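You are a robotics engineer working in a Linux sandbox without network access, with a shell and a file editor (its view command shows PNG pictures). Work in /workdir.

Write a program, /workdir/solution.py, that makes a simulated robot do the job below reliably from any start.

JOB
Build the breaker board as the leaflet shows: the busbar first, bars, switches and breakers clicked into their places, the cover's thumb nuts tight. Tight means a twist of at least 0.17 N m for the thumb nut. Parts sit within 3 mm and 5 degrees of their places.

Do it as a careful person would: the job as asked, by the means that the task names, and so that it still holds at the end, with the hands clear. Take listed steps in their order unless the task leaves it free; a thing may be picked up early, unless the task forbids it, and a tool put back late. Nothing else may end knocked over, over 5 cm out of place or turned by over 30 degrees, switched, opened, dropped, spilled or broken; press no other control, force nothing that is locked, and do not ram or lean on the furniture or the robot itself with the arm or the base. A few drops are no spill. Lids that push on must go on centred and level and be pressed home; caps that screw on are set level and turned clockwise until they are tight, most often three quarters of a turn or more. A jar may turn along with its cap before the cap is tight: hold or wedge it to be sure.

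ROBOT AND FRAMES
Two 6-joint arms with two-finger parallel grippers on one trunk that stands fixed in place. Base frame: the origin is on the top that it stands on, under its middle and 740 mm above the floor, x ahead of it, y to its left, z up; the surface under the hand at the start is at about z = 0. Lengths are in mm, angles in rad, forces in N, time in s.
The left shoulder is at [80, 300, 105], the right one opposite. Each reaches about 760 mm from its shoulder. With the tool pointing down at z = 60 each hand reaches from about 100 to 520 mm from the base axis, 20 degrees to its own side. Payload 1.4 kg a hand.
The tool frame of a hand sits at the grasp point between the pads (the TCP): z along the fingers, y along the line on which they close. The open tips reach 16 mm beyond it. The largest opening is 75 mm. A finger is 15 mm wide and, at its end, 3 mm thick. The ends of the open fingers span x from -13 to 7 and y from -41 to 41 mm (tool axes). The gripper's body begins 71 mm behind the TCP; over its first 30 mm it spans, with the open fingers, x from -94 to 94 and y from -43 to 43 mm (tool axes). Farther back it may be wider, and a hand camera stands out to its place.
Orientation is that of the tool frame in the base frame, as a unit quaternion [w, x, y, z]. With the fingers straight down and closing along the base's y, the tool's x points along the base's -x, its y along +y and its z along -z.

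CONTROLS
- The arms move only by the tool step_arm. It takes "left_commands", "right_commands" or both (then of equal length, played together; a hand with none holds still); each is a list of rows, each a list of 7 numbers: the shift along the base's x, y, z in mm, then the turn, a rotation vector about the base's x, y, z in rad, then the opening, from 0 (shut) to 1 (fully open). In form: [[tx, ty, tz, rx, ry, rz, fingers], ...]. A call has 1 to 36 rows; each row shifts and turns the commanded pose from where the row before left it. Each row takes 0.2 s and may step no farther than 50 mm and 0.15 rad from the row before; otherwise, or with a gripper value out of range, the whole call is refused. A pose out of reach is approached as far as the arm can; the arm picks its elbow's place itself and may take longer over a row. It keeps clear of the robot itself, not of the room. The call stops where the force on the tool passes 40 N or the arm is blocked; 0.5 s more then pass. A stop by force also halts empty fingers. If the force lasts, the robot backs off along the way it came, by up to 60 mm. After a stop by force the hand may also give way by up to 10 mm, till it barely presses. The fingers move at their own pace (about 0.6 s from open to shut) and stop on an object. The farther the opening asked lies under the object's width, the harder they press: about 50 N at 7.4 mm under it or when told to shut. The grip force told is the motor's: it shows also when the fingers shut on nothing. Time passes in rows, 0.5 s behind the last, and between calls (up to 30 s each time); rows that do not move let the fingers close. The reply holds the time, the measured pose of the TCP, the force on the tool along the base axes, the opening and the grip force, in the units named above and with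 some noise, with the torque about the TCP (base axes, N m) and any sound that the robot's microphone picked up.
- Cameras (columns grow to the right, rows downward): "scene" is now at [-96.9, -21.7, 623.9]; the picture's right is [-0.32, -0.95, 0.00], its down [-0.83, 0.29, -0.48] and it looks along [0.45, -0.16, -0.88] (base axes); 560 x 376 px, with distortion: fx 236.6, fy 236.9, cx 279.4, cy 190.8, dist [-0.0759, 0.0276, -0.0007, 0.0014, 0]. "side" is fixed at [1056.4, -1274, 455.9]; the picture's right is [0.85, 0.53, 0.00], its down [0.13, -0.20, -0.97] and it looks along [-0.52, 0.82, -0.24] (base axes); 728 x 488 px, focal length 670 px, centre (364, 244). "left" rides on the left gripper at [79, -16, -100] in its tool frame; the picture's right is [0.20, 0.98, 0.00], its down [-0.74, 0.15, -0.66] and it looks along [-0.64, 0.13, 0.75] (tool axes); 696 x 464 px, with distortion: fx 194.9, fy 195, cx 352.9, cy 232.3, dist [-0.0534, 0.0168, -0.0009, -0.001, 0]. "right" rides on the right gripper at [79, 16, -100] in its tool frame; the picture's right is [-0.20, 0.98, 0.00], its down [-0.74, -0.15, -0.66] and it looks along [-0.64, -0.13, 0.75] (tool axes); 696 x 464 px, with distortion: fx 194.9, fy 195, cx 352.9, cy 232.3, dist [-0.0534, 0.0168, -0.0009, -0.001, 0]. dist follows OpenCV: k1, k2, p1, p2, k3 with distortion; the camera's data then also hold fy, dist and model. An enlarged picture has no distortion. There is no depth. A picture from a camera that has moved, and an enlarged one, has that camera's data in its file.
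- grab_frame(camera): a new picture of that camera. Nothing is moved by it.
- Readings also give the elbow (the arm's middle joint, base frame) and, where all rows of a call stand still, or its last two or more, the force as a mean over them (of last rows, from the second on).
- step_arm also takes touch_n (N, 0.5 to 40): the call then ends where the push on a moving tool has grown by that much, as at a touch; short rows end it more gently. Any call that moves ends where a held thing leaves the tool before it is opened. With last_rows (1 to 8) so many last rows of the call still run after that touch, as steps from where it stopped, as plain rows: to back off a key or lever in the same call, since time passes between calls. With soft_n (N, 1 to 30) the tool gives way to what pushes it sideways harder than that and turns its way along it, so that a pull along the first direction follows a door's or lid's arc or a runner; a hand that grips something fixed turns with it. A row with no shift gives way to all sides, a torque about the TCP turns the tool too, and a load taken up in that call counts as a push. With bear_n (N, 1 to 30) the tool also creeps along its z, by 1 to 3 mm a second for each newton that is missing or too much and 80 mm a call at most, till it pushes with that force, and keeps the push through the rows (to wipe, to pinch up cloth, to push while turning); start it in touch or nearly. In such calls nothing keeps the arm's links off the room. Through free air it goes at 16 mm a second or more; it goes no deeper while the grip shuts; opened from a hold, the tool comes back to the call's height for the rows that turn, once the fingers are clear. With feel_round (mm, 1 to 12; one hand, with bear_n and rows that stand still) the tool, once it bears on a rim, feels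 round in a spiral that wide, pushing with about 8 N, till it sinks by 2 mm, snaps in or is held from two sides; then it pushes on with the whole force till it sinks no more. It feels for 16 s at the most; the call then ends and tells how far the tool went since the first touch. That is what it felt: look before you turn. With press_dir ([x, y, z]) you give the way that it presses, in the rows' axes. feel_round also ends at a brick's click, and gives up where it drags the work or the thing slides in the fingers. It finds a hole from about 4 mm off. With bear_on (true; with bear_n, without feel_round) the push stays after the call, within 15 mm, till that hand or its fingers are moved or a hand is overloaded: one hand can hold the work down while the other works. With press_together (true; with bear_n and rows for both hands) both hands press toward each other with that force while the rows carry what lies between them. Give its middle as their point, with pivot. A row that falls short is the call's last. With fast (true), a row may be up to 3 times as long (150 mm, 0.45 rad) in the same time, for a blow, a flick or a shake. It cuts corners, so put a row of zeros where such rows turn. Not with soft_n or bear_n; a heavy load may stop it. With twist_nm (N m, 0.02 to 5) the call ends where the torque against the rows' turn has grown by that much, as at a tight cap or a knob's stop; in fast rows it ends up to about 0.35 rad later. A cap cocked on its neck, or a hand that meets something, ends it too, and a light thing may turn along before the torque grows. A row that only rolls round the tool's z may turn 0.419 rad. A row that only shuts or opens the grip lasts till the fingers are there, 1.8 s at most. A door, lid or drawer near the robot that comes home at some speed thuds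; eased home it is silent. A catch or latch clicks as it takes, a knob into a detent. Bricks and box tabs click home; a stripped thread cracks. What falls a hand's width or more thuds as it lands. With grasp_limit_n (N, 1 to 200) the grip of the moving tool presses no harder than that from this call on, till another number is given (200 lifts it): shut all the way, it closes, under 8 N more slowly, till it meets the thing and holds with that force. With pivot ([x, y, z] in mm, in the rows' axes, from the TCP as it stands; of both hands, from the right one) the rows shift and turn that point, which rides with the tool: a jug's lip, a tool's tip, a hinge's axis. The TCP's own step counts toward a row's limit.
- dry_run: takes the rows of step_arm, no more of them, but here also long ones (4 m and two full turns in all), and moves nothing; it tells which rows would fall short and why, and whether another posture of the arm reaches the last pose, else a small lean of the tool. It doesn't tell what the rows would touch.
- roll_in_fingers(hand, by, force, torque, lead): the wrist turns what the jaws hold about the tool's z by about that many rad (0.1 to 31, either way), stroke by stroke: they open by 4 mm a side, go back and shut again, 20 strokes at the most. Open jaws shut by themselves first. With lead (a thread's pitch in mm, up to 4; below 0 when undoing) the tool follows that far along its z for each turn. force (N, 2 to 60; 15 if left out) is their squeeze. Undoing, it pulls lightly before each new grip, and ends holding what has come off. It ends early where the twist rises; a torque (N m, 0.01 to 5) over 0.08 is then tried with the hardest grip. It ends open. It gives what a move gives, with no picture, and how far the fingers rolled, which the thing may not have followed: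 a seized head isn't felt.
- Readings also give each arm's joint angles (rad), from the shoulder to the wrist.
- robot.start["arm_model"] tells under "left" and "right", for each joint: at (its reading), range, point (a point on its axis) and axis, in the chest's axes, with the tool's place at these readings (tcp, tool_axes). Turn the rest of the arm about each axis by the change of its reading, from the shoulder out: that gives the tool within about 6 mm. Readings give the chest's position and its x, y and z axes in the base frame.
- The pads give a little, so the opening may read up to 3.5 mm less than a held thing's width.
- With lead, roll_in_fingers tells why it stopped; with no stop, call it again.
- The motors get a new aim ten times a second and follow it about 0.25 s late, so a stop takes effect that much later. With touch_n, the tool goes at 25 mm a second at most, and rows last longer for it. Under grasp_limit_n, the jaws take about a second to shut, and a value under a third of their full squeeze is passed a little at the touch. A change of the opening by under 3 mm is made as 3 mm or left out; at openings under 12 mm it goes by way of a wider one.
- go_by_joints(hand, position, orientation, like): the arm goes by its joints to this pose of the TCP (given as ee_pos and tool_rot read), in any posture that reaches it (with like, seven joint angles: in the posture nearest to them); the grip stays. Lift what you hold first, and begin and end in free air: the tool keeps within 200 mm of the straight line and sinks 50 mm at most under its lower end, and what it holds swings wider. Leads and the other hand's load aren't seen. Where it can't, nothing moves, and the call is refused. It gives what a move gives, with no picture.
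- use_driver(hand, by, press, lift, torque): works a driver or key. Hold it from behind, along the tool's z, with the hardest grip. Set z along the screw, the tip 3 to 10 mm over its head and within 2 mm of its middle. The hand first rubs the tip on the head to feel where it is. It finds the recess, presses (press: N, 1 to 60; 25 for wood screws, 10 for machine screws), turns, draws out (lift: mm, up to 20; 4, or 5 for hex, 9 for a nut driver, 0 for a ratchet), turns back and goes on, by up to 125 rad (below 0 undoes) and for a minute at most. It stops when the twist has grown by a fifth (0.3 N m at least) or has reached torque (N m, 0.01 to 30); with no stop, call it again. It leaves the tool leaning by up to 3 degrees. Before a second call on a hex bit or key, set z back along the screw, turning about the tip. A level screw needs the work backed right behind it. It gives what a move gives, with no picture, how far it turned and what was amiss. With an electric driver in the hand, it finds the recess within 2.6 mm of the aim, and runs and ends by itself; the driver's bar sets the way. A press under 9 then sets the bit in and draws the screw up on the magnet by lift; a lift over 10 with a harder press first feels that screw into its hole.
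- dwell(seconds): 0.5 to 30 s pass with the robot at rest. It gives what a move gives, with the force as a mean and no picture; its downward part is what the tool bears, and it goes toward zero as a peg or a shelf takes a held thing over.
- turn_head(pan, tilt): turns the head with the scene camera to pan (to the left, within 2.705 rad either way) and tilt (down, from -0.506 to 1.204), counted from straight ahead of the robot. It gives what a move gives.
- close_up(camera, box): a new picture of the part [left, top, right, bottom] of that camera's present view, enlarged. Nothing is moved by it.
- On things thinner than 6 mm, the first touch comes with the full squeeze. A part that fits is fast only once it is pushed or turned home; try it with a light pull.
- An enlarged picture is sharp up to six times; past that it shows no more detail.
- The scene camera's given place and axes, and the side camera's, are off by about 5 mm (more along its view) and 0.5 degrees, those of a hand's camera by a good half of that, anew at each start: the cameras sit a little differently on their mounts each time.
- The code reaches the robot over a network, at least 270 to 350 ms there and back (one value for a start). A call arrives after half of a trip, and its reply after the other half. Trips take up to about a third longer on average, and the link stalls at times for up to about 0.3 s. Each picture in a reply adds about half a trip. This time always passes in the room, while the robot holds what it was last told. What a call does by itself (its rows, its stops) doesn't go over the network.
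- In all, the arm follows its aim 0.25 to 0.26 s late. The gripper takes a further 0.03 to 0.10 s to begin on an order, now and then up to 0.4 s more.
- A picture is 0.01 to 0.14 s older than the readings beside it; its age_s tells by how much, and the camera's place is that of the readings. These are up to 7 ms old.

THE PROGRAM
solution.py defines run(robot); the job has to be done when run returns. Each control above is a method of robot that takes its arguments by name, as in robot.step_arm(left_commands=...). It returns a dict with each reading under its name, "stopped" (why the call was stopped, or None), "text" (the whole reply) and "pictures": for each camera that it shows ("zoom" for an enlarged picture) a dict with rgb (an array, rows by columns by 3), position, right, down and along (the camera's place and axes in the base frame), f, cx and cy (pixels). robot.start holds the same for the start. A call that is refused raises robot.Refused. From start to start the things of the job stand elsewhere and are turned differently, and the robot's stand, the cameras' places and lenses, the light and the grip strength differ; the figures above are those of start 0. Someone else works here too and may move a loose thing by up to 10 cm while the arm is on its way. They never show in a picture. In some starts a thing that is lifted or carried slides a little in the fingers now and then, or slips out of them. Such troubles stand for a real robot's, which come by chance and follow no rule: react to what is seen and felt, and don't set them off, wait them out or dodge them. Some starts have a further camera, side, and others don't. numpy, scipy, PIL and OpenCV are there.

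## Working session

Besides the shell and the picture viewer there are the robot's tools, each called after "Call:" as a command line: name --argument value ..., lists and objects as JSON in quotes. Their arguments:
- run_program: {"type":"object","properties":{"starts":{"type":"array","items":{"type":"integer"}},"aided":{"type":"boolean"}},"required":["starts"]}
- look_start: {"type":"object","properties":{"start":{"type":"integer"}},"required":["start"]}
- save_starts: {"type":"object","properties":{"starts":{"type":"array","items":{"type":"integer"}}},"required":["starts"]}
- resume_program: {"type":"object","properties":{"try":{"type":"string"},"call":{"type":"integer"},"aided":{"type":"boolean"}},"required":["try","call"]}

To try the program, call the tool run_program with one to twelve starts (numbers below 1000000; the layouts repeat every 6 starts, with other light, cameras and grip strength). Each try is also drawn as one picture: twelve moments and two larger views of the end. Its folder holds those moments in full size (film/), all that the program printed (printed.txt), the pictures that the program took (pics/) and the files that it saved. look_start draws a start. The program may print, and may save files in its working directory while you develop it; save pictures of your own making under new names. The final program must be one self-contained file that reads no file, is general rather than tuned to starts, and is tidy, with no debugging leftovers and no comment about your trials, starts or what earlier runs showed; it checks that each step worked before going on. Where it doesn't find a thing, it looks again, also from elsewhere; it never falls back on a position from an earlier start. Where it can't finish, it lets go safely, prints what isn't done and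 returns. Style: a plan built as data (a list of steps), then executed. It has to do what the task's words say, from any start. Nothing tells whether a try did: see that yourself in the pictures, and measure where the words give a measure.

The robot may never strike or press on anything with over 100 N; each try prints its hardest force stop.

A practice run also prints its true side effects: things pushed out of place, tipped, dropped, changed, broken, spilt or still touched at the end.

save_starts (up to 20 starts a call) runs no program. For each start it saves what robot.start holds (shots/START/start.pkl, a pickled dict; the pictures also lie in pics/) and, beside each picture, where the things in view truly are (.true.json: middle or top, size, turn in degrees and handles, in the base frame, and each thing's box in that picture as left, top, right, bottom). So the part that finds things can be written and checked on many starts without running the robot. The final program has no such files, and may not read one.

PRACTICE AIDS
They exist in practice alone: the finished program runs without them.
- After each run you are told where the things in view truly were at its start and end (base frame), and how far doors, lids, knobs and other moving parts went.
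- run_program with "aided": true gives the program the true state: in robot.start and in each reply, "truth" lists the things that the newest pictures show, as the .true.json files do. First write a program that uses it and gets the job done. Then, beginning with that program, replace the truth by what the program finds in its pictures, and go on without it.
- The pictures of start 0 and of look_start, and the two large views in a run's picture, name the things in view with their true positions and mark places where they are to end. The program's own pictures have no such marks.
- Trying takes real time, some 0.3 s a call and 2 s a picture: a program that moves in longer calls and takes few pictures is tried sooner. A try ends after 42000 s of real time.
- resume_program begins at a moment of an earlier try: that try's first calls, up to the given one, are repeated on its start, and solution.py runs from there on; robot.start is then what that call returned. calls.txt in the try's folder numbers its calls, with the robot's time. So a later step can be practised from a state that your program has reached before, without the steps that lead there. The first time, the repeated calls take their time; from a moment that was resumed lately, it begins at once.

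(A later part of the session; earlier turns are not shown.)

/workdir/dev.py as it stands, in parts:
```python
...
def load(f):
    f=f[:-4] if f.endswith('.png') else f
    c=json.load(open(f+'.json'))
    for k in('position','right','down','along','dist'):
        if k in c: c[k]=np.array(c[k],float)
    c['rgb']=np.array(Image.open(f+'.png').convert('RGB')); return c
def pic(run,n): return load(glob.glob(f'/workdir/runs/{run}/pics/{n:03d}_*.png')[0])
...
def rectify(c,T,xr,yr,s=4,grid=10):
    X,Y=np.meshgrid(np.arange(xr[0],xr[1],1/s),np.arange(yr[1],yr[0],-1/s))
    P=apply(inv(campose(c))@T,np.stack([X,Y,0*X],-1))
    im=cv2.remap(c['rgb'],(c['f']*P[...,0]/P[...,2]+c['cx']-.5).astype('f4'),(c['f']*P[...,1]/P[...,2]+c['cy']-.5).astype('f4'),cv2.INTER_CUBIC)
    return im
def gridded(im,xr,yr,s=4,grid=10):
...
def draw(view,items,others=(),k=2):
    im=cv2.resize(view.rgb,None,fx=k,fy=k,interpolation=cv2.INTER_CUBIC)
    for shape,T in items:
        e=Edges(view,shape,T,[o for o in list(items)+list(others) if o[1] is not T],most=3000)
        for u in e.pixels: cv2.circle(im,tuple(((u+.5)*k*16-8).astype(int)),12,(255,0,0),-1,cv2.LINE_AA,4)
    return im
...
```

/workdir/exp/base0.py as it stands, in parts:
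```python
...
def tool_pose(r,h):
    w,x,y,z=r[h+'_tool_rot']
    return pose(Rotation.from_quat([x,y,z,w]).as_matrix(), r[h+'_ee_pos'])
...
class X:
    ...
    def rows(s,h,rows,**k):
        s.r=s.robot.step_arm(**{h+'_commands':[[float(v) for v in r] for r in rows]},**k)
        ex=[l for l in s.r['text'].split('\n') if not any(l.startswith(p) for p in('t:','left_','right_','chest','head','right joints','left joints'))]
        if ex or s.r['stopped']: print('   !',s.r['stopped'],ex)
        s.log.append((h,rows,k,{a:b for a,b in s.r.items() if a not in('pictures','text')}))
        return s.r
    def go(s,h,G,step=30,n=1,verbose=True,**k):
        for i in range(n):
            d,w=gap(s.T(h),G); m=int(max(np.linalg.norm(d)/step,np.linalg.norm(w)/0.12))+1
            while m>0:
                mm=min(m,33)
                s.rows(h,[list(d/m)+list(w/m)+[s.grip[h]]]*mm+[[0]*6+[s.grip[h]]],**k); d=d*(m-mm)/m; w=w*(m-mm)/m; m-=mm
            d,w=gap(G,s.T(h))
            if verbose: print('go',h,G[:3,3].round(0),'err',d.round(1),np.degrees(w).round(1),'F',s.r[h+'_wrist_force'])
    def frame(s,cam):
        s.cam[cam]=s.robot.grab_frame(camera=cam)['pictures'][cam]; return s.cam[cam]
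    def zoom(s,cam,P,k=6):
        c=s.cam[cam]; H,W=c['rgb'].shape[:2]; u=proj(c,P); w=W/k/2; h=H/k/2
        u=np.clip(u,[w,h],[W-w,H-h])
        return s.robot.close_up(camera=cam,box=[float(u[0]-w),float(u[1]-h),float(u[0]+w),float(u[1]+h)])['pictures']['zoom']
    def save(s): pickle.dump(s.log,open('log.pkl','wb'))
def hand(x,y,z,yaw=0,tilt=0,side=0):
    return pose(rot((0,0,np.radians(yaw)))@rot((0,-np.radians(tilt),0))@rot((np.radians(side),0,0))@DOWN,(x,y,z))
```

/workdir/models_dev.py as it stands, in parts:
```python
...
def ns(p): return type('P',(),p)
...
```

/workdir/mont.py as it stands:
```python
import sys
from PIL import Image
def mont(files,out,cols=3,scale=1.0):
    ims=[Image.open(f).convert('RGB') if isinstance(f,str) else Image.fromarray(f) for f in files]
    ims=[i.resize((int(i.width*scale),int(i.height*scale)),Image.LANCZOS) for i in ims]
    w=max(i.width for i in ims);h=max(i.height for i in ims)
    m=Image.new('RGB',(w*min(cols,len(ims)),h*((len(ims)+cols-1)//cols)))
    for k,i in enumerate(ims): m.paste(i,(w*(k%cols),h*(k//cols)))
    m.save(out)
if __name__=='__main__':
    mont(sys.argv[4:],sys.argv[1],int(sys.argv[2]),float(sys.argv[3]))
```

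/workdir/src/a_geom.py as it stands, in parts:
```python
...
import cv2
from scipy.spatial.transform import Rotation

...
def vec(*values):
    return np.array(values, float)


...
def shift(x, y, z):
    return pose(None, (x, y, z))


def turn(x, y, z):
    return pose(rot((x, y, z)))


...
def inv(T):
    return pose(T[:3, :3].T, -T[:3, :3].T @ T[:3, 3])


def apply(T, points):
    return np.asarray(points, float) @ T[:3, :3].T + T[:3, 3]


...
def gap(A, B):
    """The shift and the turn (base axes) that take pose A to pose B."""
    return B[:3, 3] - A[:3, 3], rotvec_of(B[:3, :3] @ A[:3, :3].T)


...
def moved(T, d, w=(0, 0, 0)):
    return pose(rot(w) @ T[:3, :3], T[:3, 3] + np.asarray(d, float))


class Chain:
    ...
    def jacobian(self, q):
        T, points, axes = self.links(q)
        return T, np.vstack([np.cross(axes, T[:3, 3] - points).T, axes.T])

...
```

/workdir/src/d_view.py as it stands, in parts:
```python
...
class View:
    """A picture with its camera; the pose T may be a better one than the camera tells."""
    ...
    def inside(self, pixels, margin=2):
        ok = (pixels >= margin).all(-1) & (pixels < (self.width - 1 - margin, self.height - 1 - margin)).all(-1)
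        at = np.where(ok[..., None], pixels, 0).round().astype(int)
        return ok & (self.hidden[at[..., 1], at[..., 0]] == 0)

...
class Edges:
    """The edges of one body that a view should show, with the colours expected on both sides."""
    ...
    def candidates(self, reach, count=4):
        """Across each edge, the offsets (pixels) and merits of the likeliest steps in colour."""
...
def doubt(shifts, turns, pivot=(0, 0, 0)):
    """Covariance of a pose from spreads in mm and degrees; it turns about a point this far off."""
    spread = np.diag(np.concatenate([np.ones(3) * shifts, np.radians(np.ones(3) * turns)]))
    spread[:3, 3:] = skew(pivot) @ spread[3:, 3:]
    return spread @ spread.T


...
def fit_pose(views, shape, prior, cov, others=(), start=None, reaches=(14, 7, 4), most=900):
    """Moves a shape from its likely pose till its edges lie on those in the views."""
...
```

View /workdir/pics/m.png

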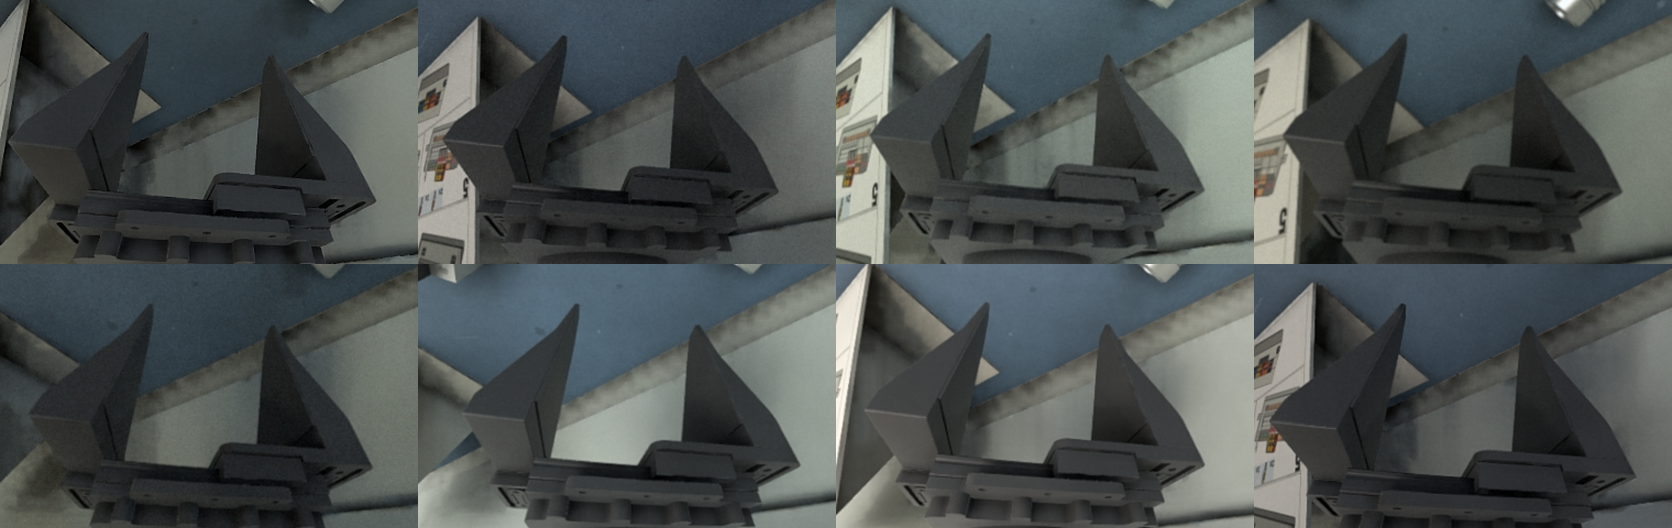

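```bash
cd /workdir
cat > exp/e4.py <<'E'
def run(robot):
    x=X(robot)
    x.go('right',hand(330,-250,165,0,5),verbose=False)
    x.go('right',hand(290,-20,160,0,8),n=2,verbose=False)
    x.go('left',hand(300,250,165,0,5),verbose=False)
    x.go('left',hand(260,150,200,-80,42),n=2)
    def shots(own=True):
        T=x.T('right')
        x.frame('left'); x.zoom('left',apply(T,(0,0,-20)),3.5)
        if own:
            x.frame('right'); x.zoom('right',apply(T,(0,0,-5)),4)
    shots()
    for g in (0.6,0.25,0):
        x.grip['right']=g; x.rows('right',[[0]*6+[g]]*5); print(x.r['right_width']); shots()
    x.go('right',hand(290,-20,160,70,8),n=2,verbose=False); shots(False)
    x.grip['right']=.4
    x.go('right',hand(290,-20,160,90,8),n=2,verbose=False); shots(False)
    x.save()
E
./mk src/a_geom.py exp/base0.py exp/e4.py
```

```text
(no output)
```

Call:
run_program --starts '[6]'

```text
start 6: the program ran to its end; ended at 35 s after 33 calls; force stops 0; side effects: none; picture: runs/008_start6/film.png
truly, at the start (base frame, mm): comb busbar middle [437.0, -408.0, 10.0], turned -21.0 degrees; breaker board cover middle [661.0, -305.0, 41.0], turned -43.0 degrees; blue neutral bar middle [491.0, -336.0, 10.0], turned -57.0 degrees; green earth bar middle [594.0, -419.0, 10.0], turned -34.0 degrees; black main switch middle [326.0, 147.0, 37.0], turned -11.0 degrees; orange safety switch middle [213.0, -238.0, 37.0], turned -66.0 degrees; red breaker middle [219.0, -54.0, 37.0], turned -54.0 degrees; yellow breaker middle [360.0, 1.0, 37.0], turned -58.0 degrees; yellow breaker middle [123.0, 44.0, 37.0], turned -71.0 degrees; blue breaker middle [126.0, -107.0, 37.0], turned -72.0 degrees; blue breaker middle [220.0, 194.0, 37.0], turned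 -43.0 degrees; green breaker middle [335.0, 50.0, 37.0], turned -49.0 degrees; thumb nut middle [300.0, -280.0, 9.0], turned -62.0 degrees; thumb nut middle [367.0, -284.0, 9.0], turned -48.0 degrees; torch middle [297.0, 410.0, 22.0], turned -25.0 degrees; leaflet middle [639.0, 34.0, 133.0], turned -44.0 degrees
truly, at the end (base frame, mm): comb busbar middle [437.0, -408.0, 10.0], turned -21.0 degrees; breaker board cover middle [661.0, -305.0, 41.0], turned -43.0 degrees; blue neutral bar middle [491.0, -336.0, 10.0], turned -57.0 degrees; green earth bar middle [594.0, -419.0, 10.0], turned -34.0 degrees; black main switch middle [326.0, 147.0, 37.0], turned -11.0 degrees; orange safety switch middle [213.0, -238.0, 37.0], turned -66.0 degrees; red breaker middle [219.0, -54.0, 37.0], turned -54.0 degrees; yellow breaker middle [360.0, 1.0, 37.0], turned -58.0 degrees; yellow breaker middle [123.0, 44.0, 37.0], turned -71.0 degrees; blue breaker middle [126.0, -107.0, 37.0], turned -72.0 degrees; blue breaker middle [220.0, 194.0, 37.0], turned -43.0 degrees; green breaker middle [335.0, 50.0, 37.0], turned -49.0 degrees; thumb nut middle [300.0, -280.0, 9.0], turned -62.0 degrees; thumb nut middle [367.0, -284.0, 9.0], turned -48.0 degrees; torch middle [297.0, 410.0, 22.0], turned -25.0 degrees; leaflet middle [639.0, 34.0, 133.0], turned -44.0 degrees
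go left [260. 150. 200.] err [-3.8  4.4 -0.2] [1.1 1.  2.8] F [1.1, 0.8, 1.5]
go left [260. 150. 200.] err [-2.8  0.7  1.6] [ 0.1 -0.7 -0.2] F [-0.3, 0.5, 1.3]
45.1
19.0
0.0
```

```bash
cd /workdir; d=$(ls -d runs/*|tail -1); echo $d; z=($d/pics/*zoom.png); echo ${z[@]##*/}; python3 mont.py pics/m.png 3 0.8 ${z[0]} ${z[1]} ${z[6]} ${z[7]} ${z[8]} ${z[9]}
```

```text
runs/008_start6
010_zoom.png 012_zoom.png 016_zoom.png 018_zoom.png 021_zoom.png 024_zoom.png 027_zoom.png 029_zoom.png 034_zoom.png 039_zoom.png
```

View /workdir/pics/m.png

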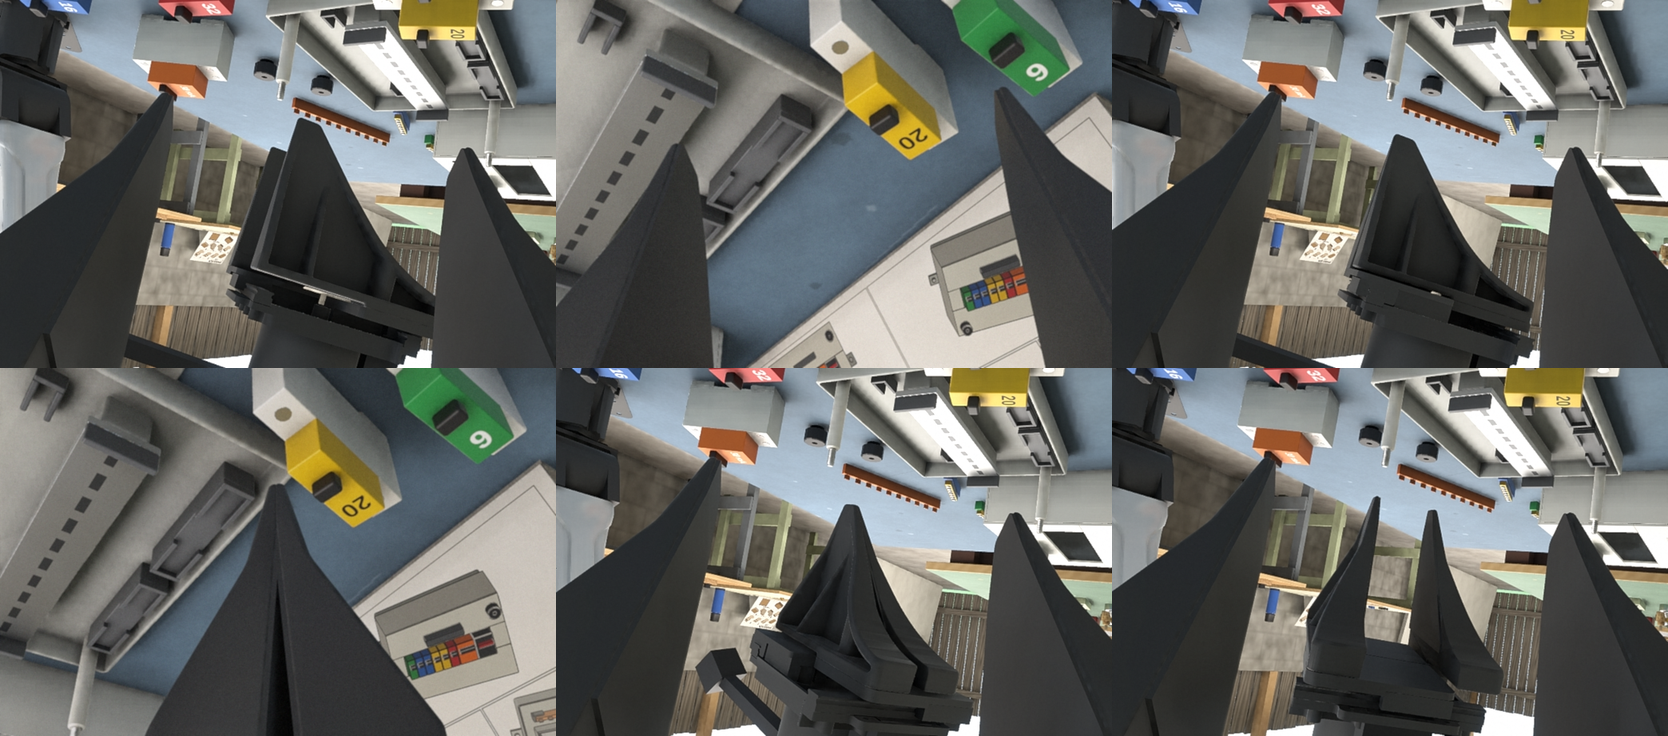

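```bash
cd /workdir; cat > t.py <<'E'
from dev import *
exec(open('exp/base0.py').read())
log=pickle.load(open('runs/008_start6/log.pkl','rb'))
r=[l[3] for l in log if l[3]['right_width']==0][0]; T=tool_pose(r,'right')
xr,yr=(-80,60),(-90,40)
A=gridded(rectify(pic('008_start6',27),T@turn(np.pi/2,0,0),xr,yr,5),xr,yr,5)
r=[l[3] for l in log][-1]; T2=tool_pose(r,'right')
B=gridded(rectify(pic('008_start6',39),T2@turn(0,0,np.pi/2)@turn(np.pi/2,0,0),xr,yr,5),xr,yr,5)
g=lambda a:(255*(a/255.)**.6).astype('u1')
C=[g(rectify(pic('008_start6',n),T@shift(0,y,0)@turn(np.pi/2,0,0),xr,yr,5)) for n,y in((12,-37.5),(12,37.5))]
mont([g(A),g(B)]+[gridded(c,xr,yr,5) for c in C],'pics/m.png',2)
E
python3 t.py
```

```text
(no output)
```

View /workdir/pics/m.png

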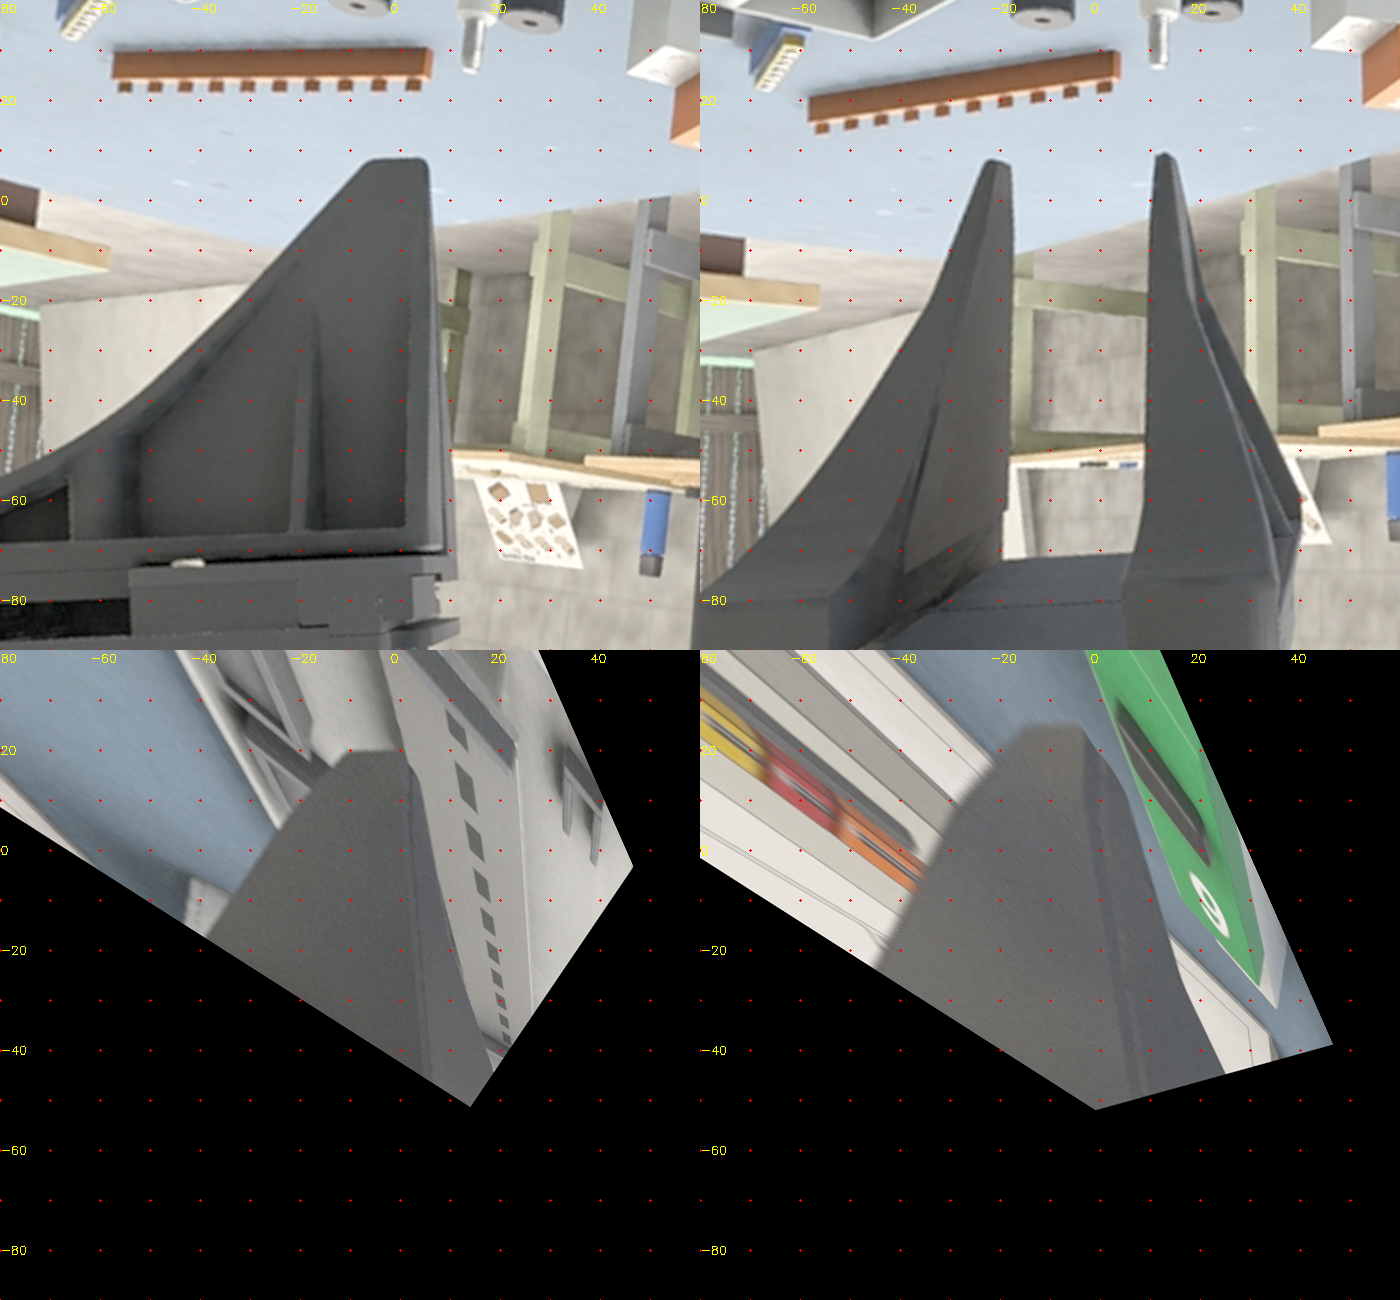

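```bash
cd /workdir; sed -i 's/^from scipy.spatial.transform import Rotation/from scipy.spatial import ConvexHull\nfrom scipy.spatial.transform import Rotation/' src/a_geom.py; cat > src/b_shape.py <<'E'


# ---------------------------------------------------------------- shapes

TABLE = (95, 120, 145)


class Solid:
    """A convex piece: its planes, and its edges with the normals of the faces that meet there."""

    def __init__(self, corners, colour, bevel=0.0):
        self.corners, self.colour, self.bevel = np.array(corners, float), colour, bevel
        self.span = None
        hull = ConvexHull(self.corners)
        _, first = np.unique(hull.equations.round(4) + 0.0, axis=0, return_index=True)
        self.planes = hull.equations[first]
        self.edges = {}
        for i, face in enumerate(hull.simplices):
            for k, j in enumerate(hull.neighbors[i]):
                n1, n2 = hull.equations[i, :3], hull.equations[j, :3]
                if n1 @ n2 < 0.9999:
                    self.edges[tuple(sorted(np.delete(face, k)))] = (n1, n2)

    def edge_points(self, spacing):
        """Rows of point, direction, the two normals and the bevel."""
        rows = []
        for (i, j), (n1, n2) in sorted(self.edges.items()):
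            a, b = self.corners[i], self.corners[j]
            length = np.linalg.norm(b - a)
            if length > 1.2:
                count = max(1, round(length / spacing))
                rest = [*(b - a) / length, *n1, *n2, self.bevel]
                rows += [[*(a + (b - a) * (k + 0.5) / count), *rest] for k in range(count)]
        return rows


def box(x, y, z, colour, bevel=0.0):
    """A block by its spans along x, y and z; a single number is a half width."""
    spans = [(-s, s) if np.isscalar(s) else sorted(s) for s in (x, y, z)]
    solid = Solid([(a, b, c) for a in spans[0] for b in spans[1] for c in spans[2]], colour, bevel)
    solid.span = np.array(spans, float).T
    return solid


def rod(x, y, radius, z, colour, sides=12):
    """An upright cylinder."""
    angles = np.arange(sides) * math.tau / sides
    return Solid([(x + radius * math.cos(a), y + radius * math.sin(a), h) for a in angles for h in z], colour)


class Shape:
    """A rigid thing made of convex pieces, with points along all of its edges."""

    def __init__(self, solids, spacing):
        boxes = [s for s in solids if s.span is not None]
        self.hulls = [s for s in solids if s.span is None]
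        self.boxes = np.array([s.span for s in boxes]).reshape(-1, 2, 3)
        self.colours = np.array([s.colour for s in boxes + self.hulls], float)
        self.edges = np.array([row for s in solids for row in s.edge_points(spacing)])
        corners = np.concatenate([s.corners for s in solids])
        self.low, self.high = corners.min(0), corners.max(0)
        self.middle = (self.low + self.high) / 2
        self.radius = np.linalg.norm(self.high - self.low) / 2

    def outline(self, eye):
        """Sharp corners, seen points and directions of the edges that face an eye at this place."""
        p, along, n1, n2, bevel = np.split(self.edges, [3, 6, 9, 12], axis=1)
        f1, f2 = (((eye - p) * n).sum(1, keepdims=True) for n in (n1, n2))
        out = np.where((f1 > 0) & (f2 > 0), n1 + n2, np.abs(f2) * n1 + np.abs(f1) * n2)
        out /= np.linalg.norm(out, axis=1, keepdims=True) + 1e-9
        facing = ((f1 > 0) | (f2 > 0))[:, 0]
        return p[facing], (p + bevel * (out - n1 - n2))[facing], along[facing]

    def cast(self, eye, rays):
        """For each ray: how far it goes, and the colour and the normal that it meets."""
        rays = np.where(np.abs(rays) < 1e-9, 1e-9, rays)
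        reach, which = np.full(len(rays), np.inf), np.zeros(len(rays), int)
        normal, rows = np.zeros((len(rays), 3)), np.arange(len(rays))
        if len(self.boxes):
            a, b = ((self.boxes[None, :, k] - eye) / rays[:, None] for k in (0, 1))
            entry = np.minimum(a, b)
            near, far = entry.max(2), np.maximum(a, b).min(2)
            near[(near > far) | (near < 0)] = np.inf
            which = near.argmin(1)
            reach = near[rows, which]
            face = entry[rows, which].argmax(1)
            normal[rows, face] = -np.sign(rays[rows, face])
        for k, hull in enumerate(self.hulls):
            rate = rays @ hull.planes[:, :3].T + 1e-12
            cross = -(hull.planes[:, :3] @ eye + hull.planes[:, 3]) / rate
            entry = np.where(rate < 0, cross, -np.inf)
            near, far = entry.max(1), np.where(rate > 0, cross, np.inf).min(1)
            hit = (near > 0) & (near < far) & (near < reach)
            reach[hit], which[hit] = near[hit], len(self.boxes) + k
            normal[hit] = hull.planes[entry[hit].argmax(1), :3]
        return reach, self.colours[which], normal

    def distance(self, points):
        """Roughly how far points of its own frame are from the shape; below 0 inside."""
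        least = np.full(len(points), np.inf)
        if len(self.boxes):
            out = np.maximum(self.boxes[None, :, 0] - points[:, None], points[:, None] - self.boxes[None, :, 1])
            least = (np.linalg.norm(np.maximum(out, 0), axis=2) + np.minimum(out.max(2), 0)).min(1)
        for hull in self.hulls:
            least = np.minimum(least, (points @ hull.planes[:, :3].T + hull.planes[:, 3]).max(1))
        return least


def cast(bodies, eye, rays):
    """Distance, shaded colour, normal and body (-1: the table) that each ray meets."""
    reach = np.full(len(rays), 5000.0)
    colour = np.tile(vec(*TABLE), (len(rays), 1))
    normal = np.tile(vec(0, 0, 1), (len(rays), 1))
    owner = np.full(len(rays), -1)
    for k, (shape, T) in enumerate(bodies):
        to_middle = apply(T, shape.middle) - eye
        near = np.flatnonzero(to_middle @ to_middle - (rays @ to_middle) ** 2 < shape.radius ** 2)
        if len(near):
            t, c, n = shape.cast(apply(inv(T), eye), rays[near] @ T[:3, :3])
            hit = t < reach[near]
            i = near[hit]
            reach[i], colour[i], normal[i], owner[i] = t[hit], c[hit], n[hit] @ T[:3, :3].T, k
    return reach, colour * (0.72 + 0.28 * normal[:, 2:]), normal, owner
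E
cat >> models_dev.py <<'E'
FP=dict(x0=6.,x1=7.,x2=9.,b0=-6.,b1=-32.,b2=-68.,t0=2.5,t1=8.,t2=22.,z0=16.,z1=-12.,z2=-48.,g1=0.,g2=2.)
def fingers(p,w):
    P=ns(p); s=[]
    for a in(-1,1):
        ring=lambda z,x,b,t,g:[(x,a*(w/2+g),z),(b,a*(w/2+g),z),(x,a*(w/2+t),z),(b,a*(w/2+t),z)]
        r0,r1,r2=ring(P.z0,P.x0,P.b0,P.t0,0),ring(P.z1,P.x1,P.b1,P.t1,P.g1),ring(P.z2,P.x2,P.b2,P.t2,P.g2)
        s+=[Solid(r0+r1,(60,60,62)),Solid(r1+r2,(60,60,62))]
    return s
E
cat > t.py <<'E'
from dev import *
from scipy.optimize import least_squares
exec(open('models_dev.py').read()); exec(open('exp/base0.py').read())
log=pickle.load(open('runs/008_start6/log.pkl','rb'))
vs=[];Ws=[75,45.1,19,0]
s6=pickle.load(open('shots/6/start.pkl','rb')); M=inv(tool_pose(s6,'right'))@View(s6['pictures']['right']).T
for n in (12,18,24,29):
    v=View(pic('008_start6',n)); v.T=M; vs.append(v)   # tool frame as the world
F=np.diag([-1.,1,-1,1])
for v in vs: v.T=F@v.T
P=dict(FP); T=F.copy(); free=['x1','x2','b0','b1','b2','t0','t1','t2','g1','g2','z1']
for it,reach in enumerate((20,14,10,8,6,4,4,3,3)):
    H=np.linalg.inv(np.diag(np.r_[[3.]*3,[.006]*3,[3.]*len(free)]**2)); g=H@np.r_[np.concatenate(gap(T,F)),[FP[k]-P[k] for k in free]]
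    for v,w in zip(vs,Ws):
        S=Shape(fingers(P,w),1.037); e=Edges(v,S,T)
        pl,me=e.candidates(reach); sig=reach/3
        like=me*np.exp(-.5*(pl/sig/1.5)**2); sh=like/(like.sum(1,keepdims=True)+.05)
        eye=apply(inv(T),v.T[:3,3]); J=e.jacobian(T,T[:3,3])
        Jd=[]
        for k in free:
            o=Shape(fingers({**P,k:P[k]+1e-4},w),1.037).outline(eye)[1]
            Jd.append((((o[e.index]-e.local)@T[:3,:3].T)*J[:,:3]).sum(1)/1e-4)
        J=np.hstack([J,np.stack(Jd,1)]); ww=e.weight/sig**2*.3
        H+=J.T@(J*(ww*sh.sum(1))[:,None]); g+=J.T@(ww*(sh*pl).sum(1))
    d=np.linalg.solve(H,g); T=moved(T,d[:3],d[3:6])
    for k,x in zip(free,d[6:]): P[k]+=x
print({k:round(v,1) for k,v in P.items()},(inv(F)@T)[:3,3],np.degrees(gap(F,T)[1]))
mont([draw(v,[(Shape(fingers(P,w),1.5),T)],k=1) for v,w in zip(vs,Ws)][::2],'pics/m.png',2)
S=Shape(fingers(P,75),1.5)
for h in('left','right'):
  out=[]
  for k in range(18):
    s=pickle.load(open(f'shots/{k}/start.pkl','rb')); v=View(s['pictures'][h]); M=inv(tool_pose(s,h))@v.T; v.T=F@M
    f=fit_pose([v],S,F,doubt(3,.1)+doubt(0,.3,v.T[:3,3]),reaches=(8,5,3,3))
    out.append(np.r_[M[:3,3],(inv(f.T)@v.T)[:3,3],f.score])
  out=np.array(out);print(h,out.mean(0),out.std(0),(out[:,:3]-out[:,3:6]).std(0)); print(out[6])
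E
python3 t.py
```

```text
{'x0': 6.0, 'x1': np.float64(8.7), 'x2': np.float64(5.6), 'b0': np.float64(-12.4), 'b1': np.float64(-35.8), 'b2': np.float64(-68.0), 't0': np.float64(1.2), 't1': np.float64(6.3), 't2': np.float64(23.6), 'z0': 16.0, 'z1': np.float64(-12.0), 'z2': -48.0, 'g1': np.float64(0.7), 'g2': np.float64(3.8)} [-2.85 -0.51  5.26] [0.42 0.41 0.04]
left [ 78.59 -16.38 -99.72  77.67 -16.39 -95.72   0.31] [0.25 0.23 0.15 2.03 2.06 2.15 0.05] [2.02 2.07 2.18]
[ 78.83 -16.27 -99.53  77.79 -14.22 -92.49   0.32]
right [  78.12   16.23 -100.01   78.29   15.88  -96.62    0.32] [0.84 0.94 0.3  2.16 1.89 2.94 0.08] [2.55 1.85 3.  ]
[ 76.63  14.44 -98.84  83.57  13.76 -98.51   0.38]
```

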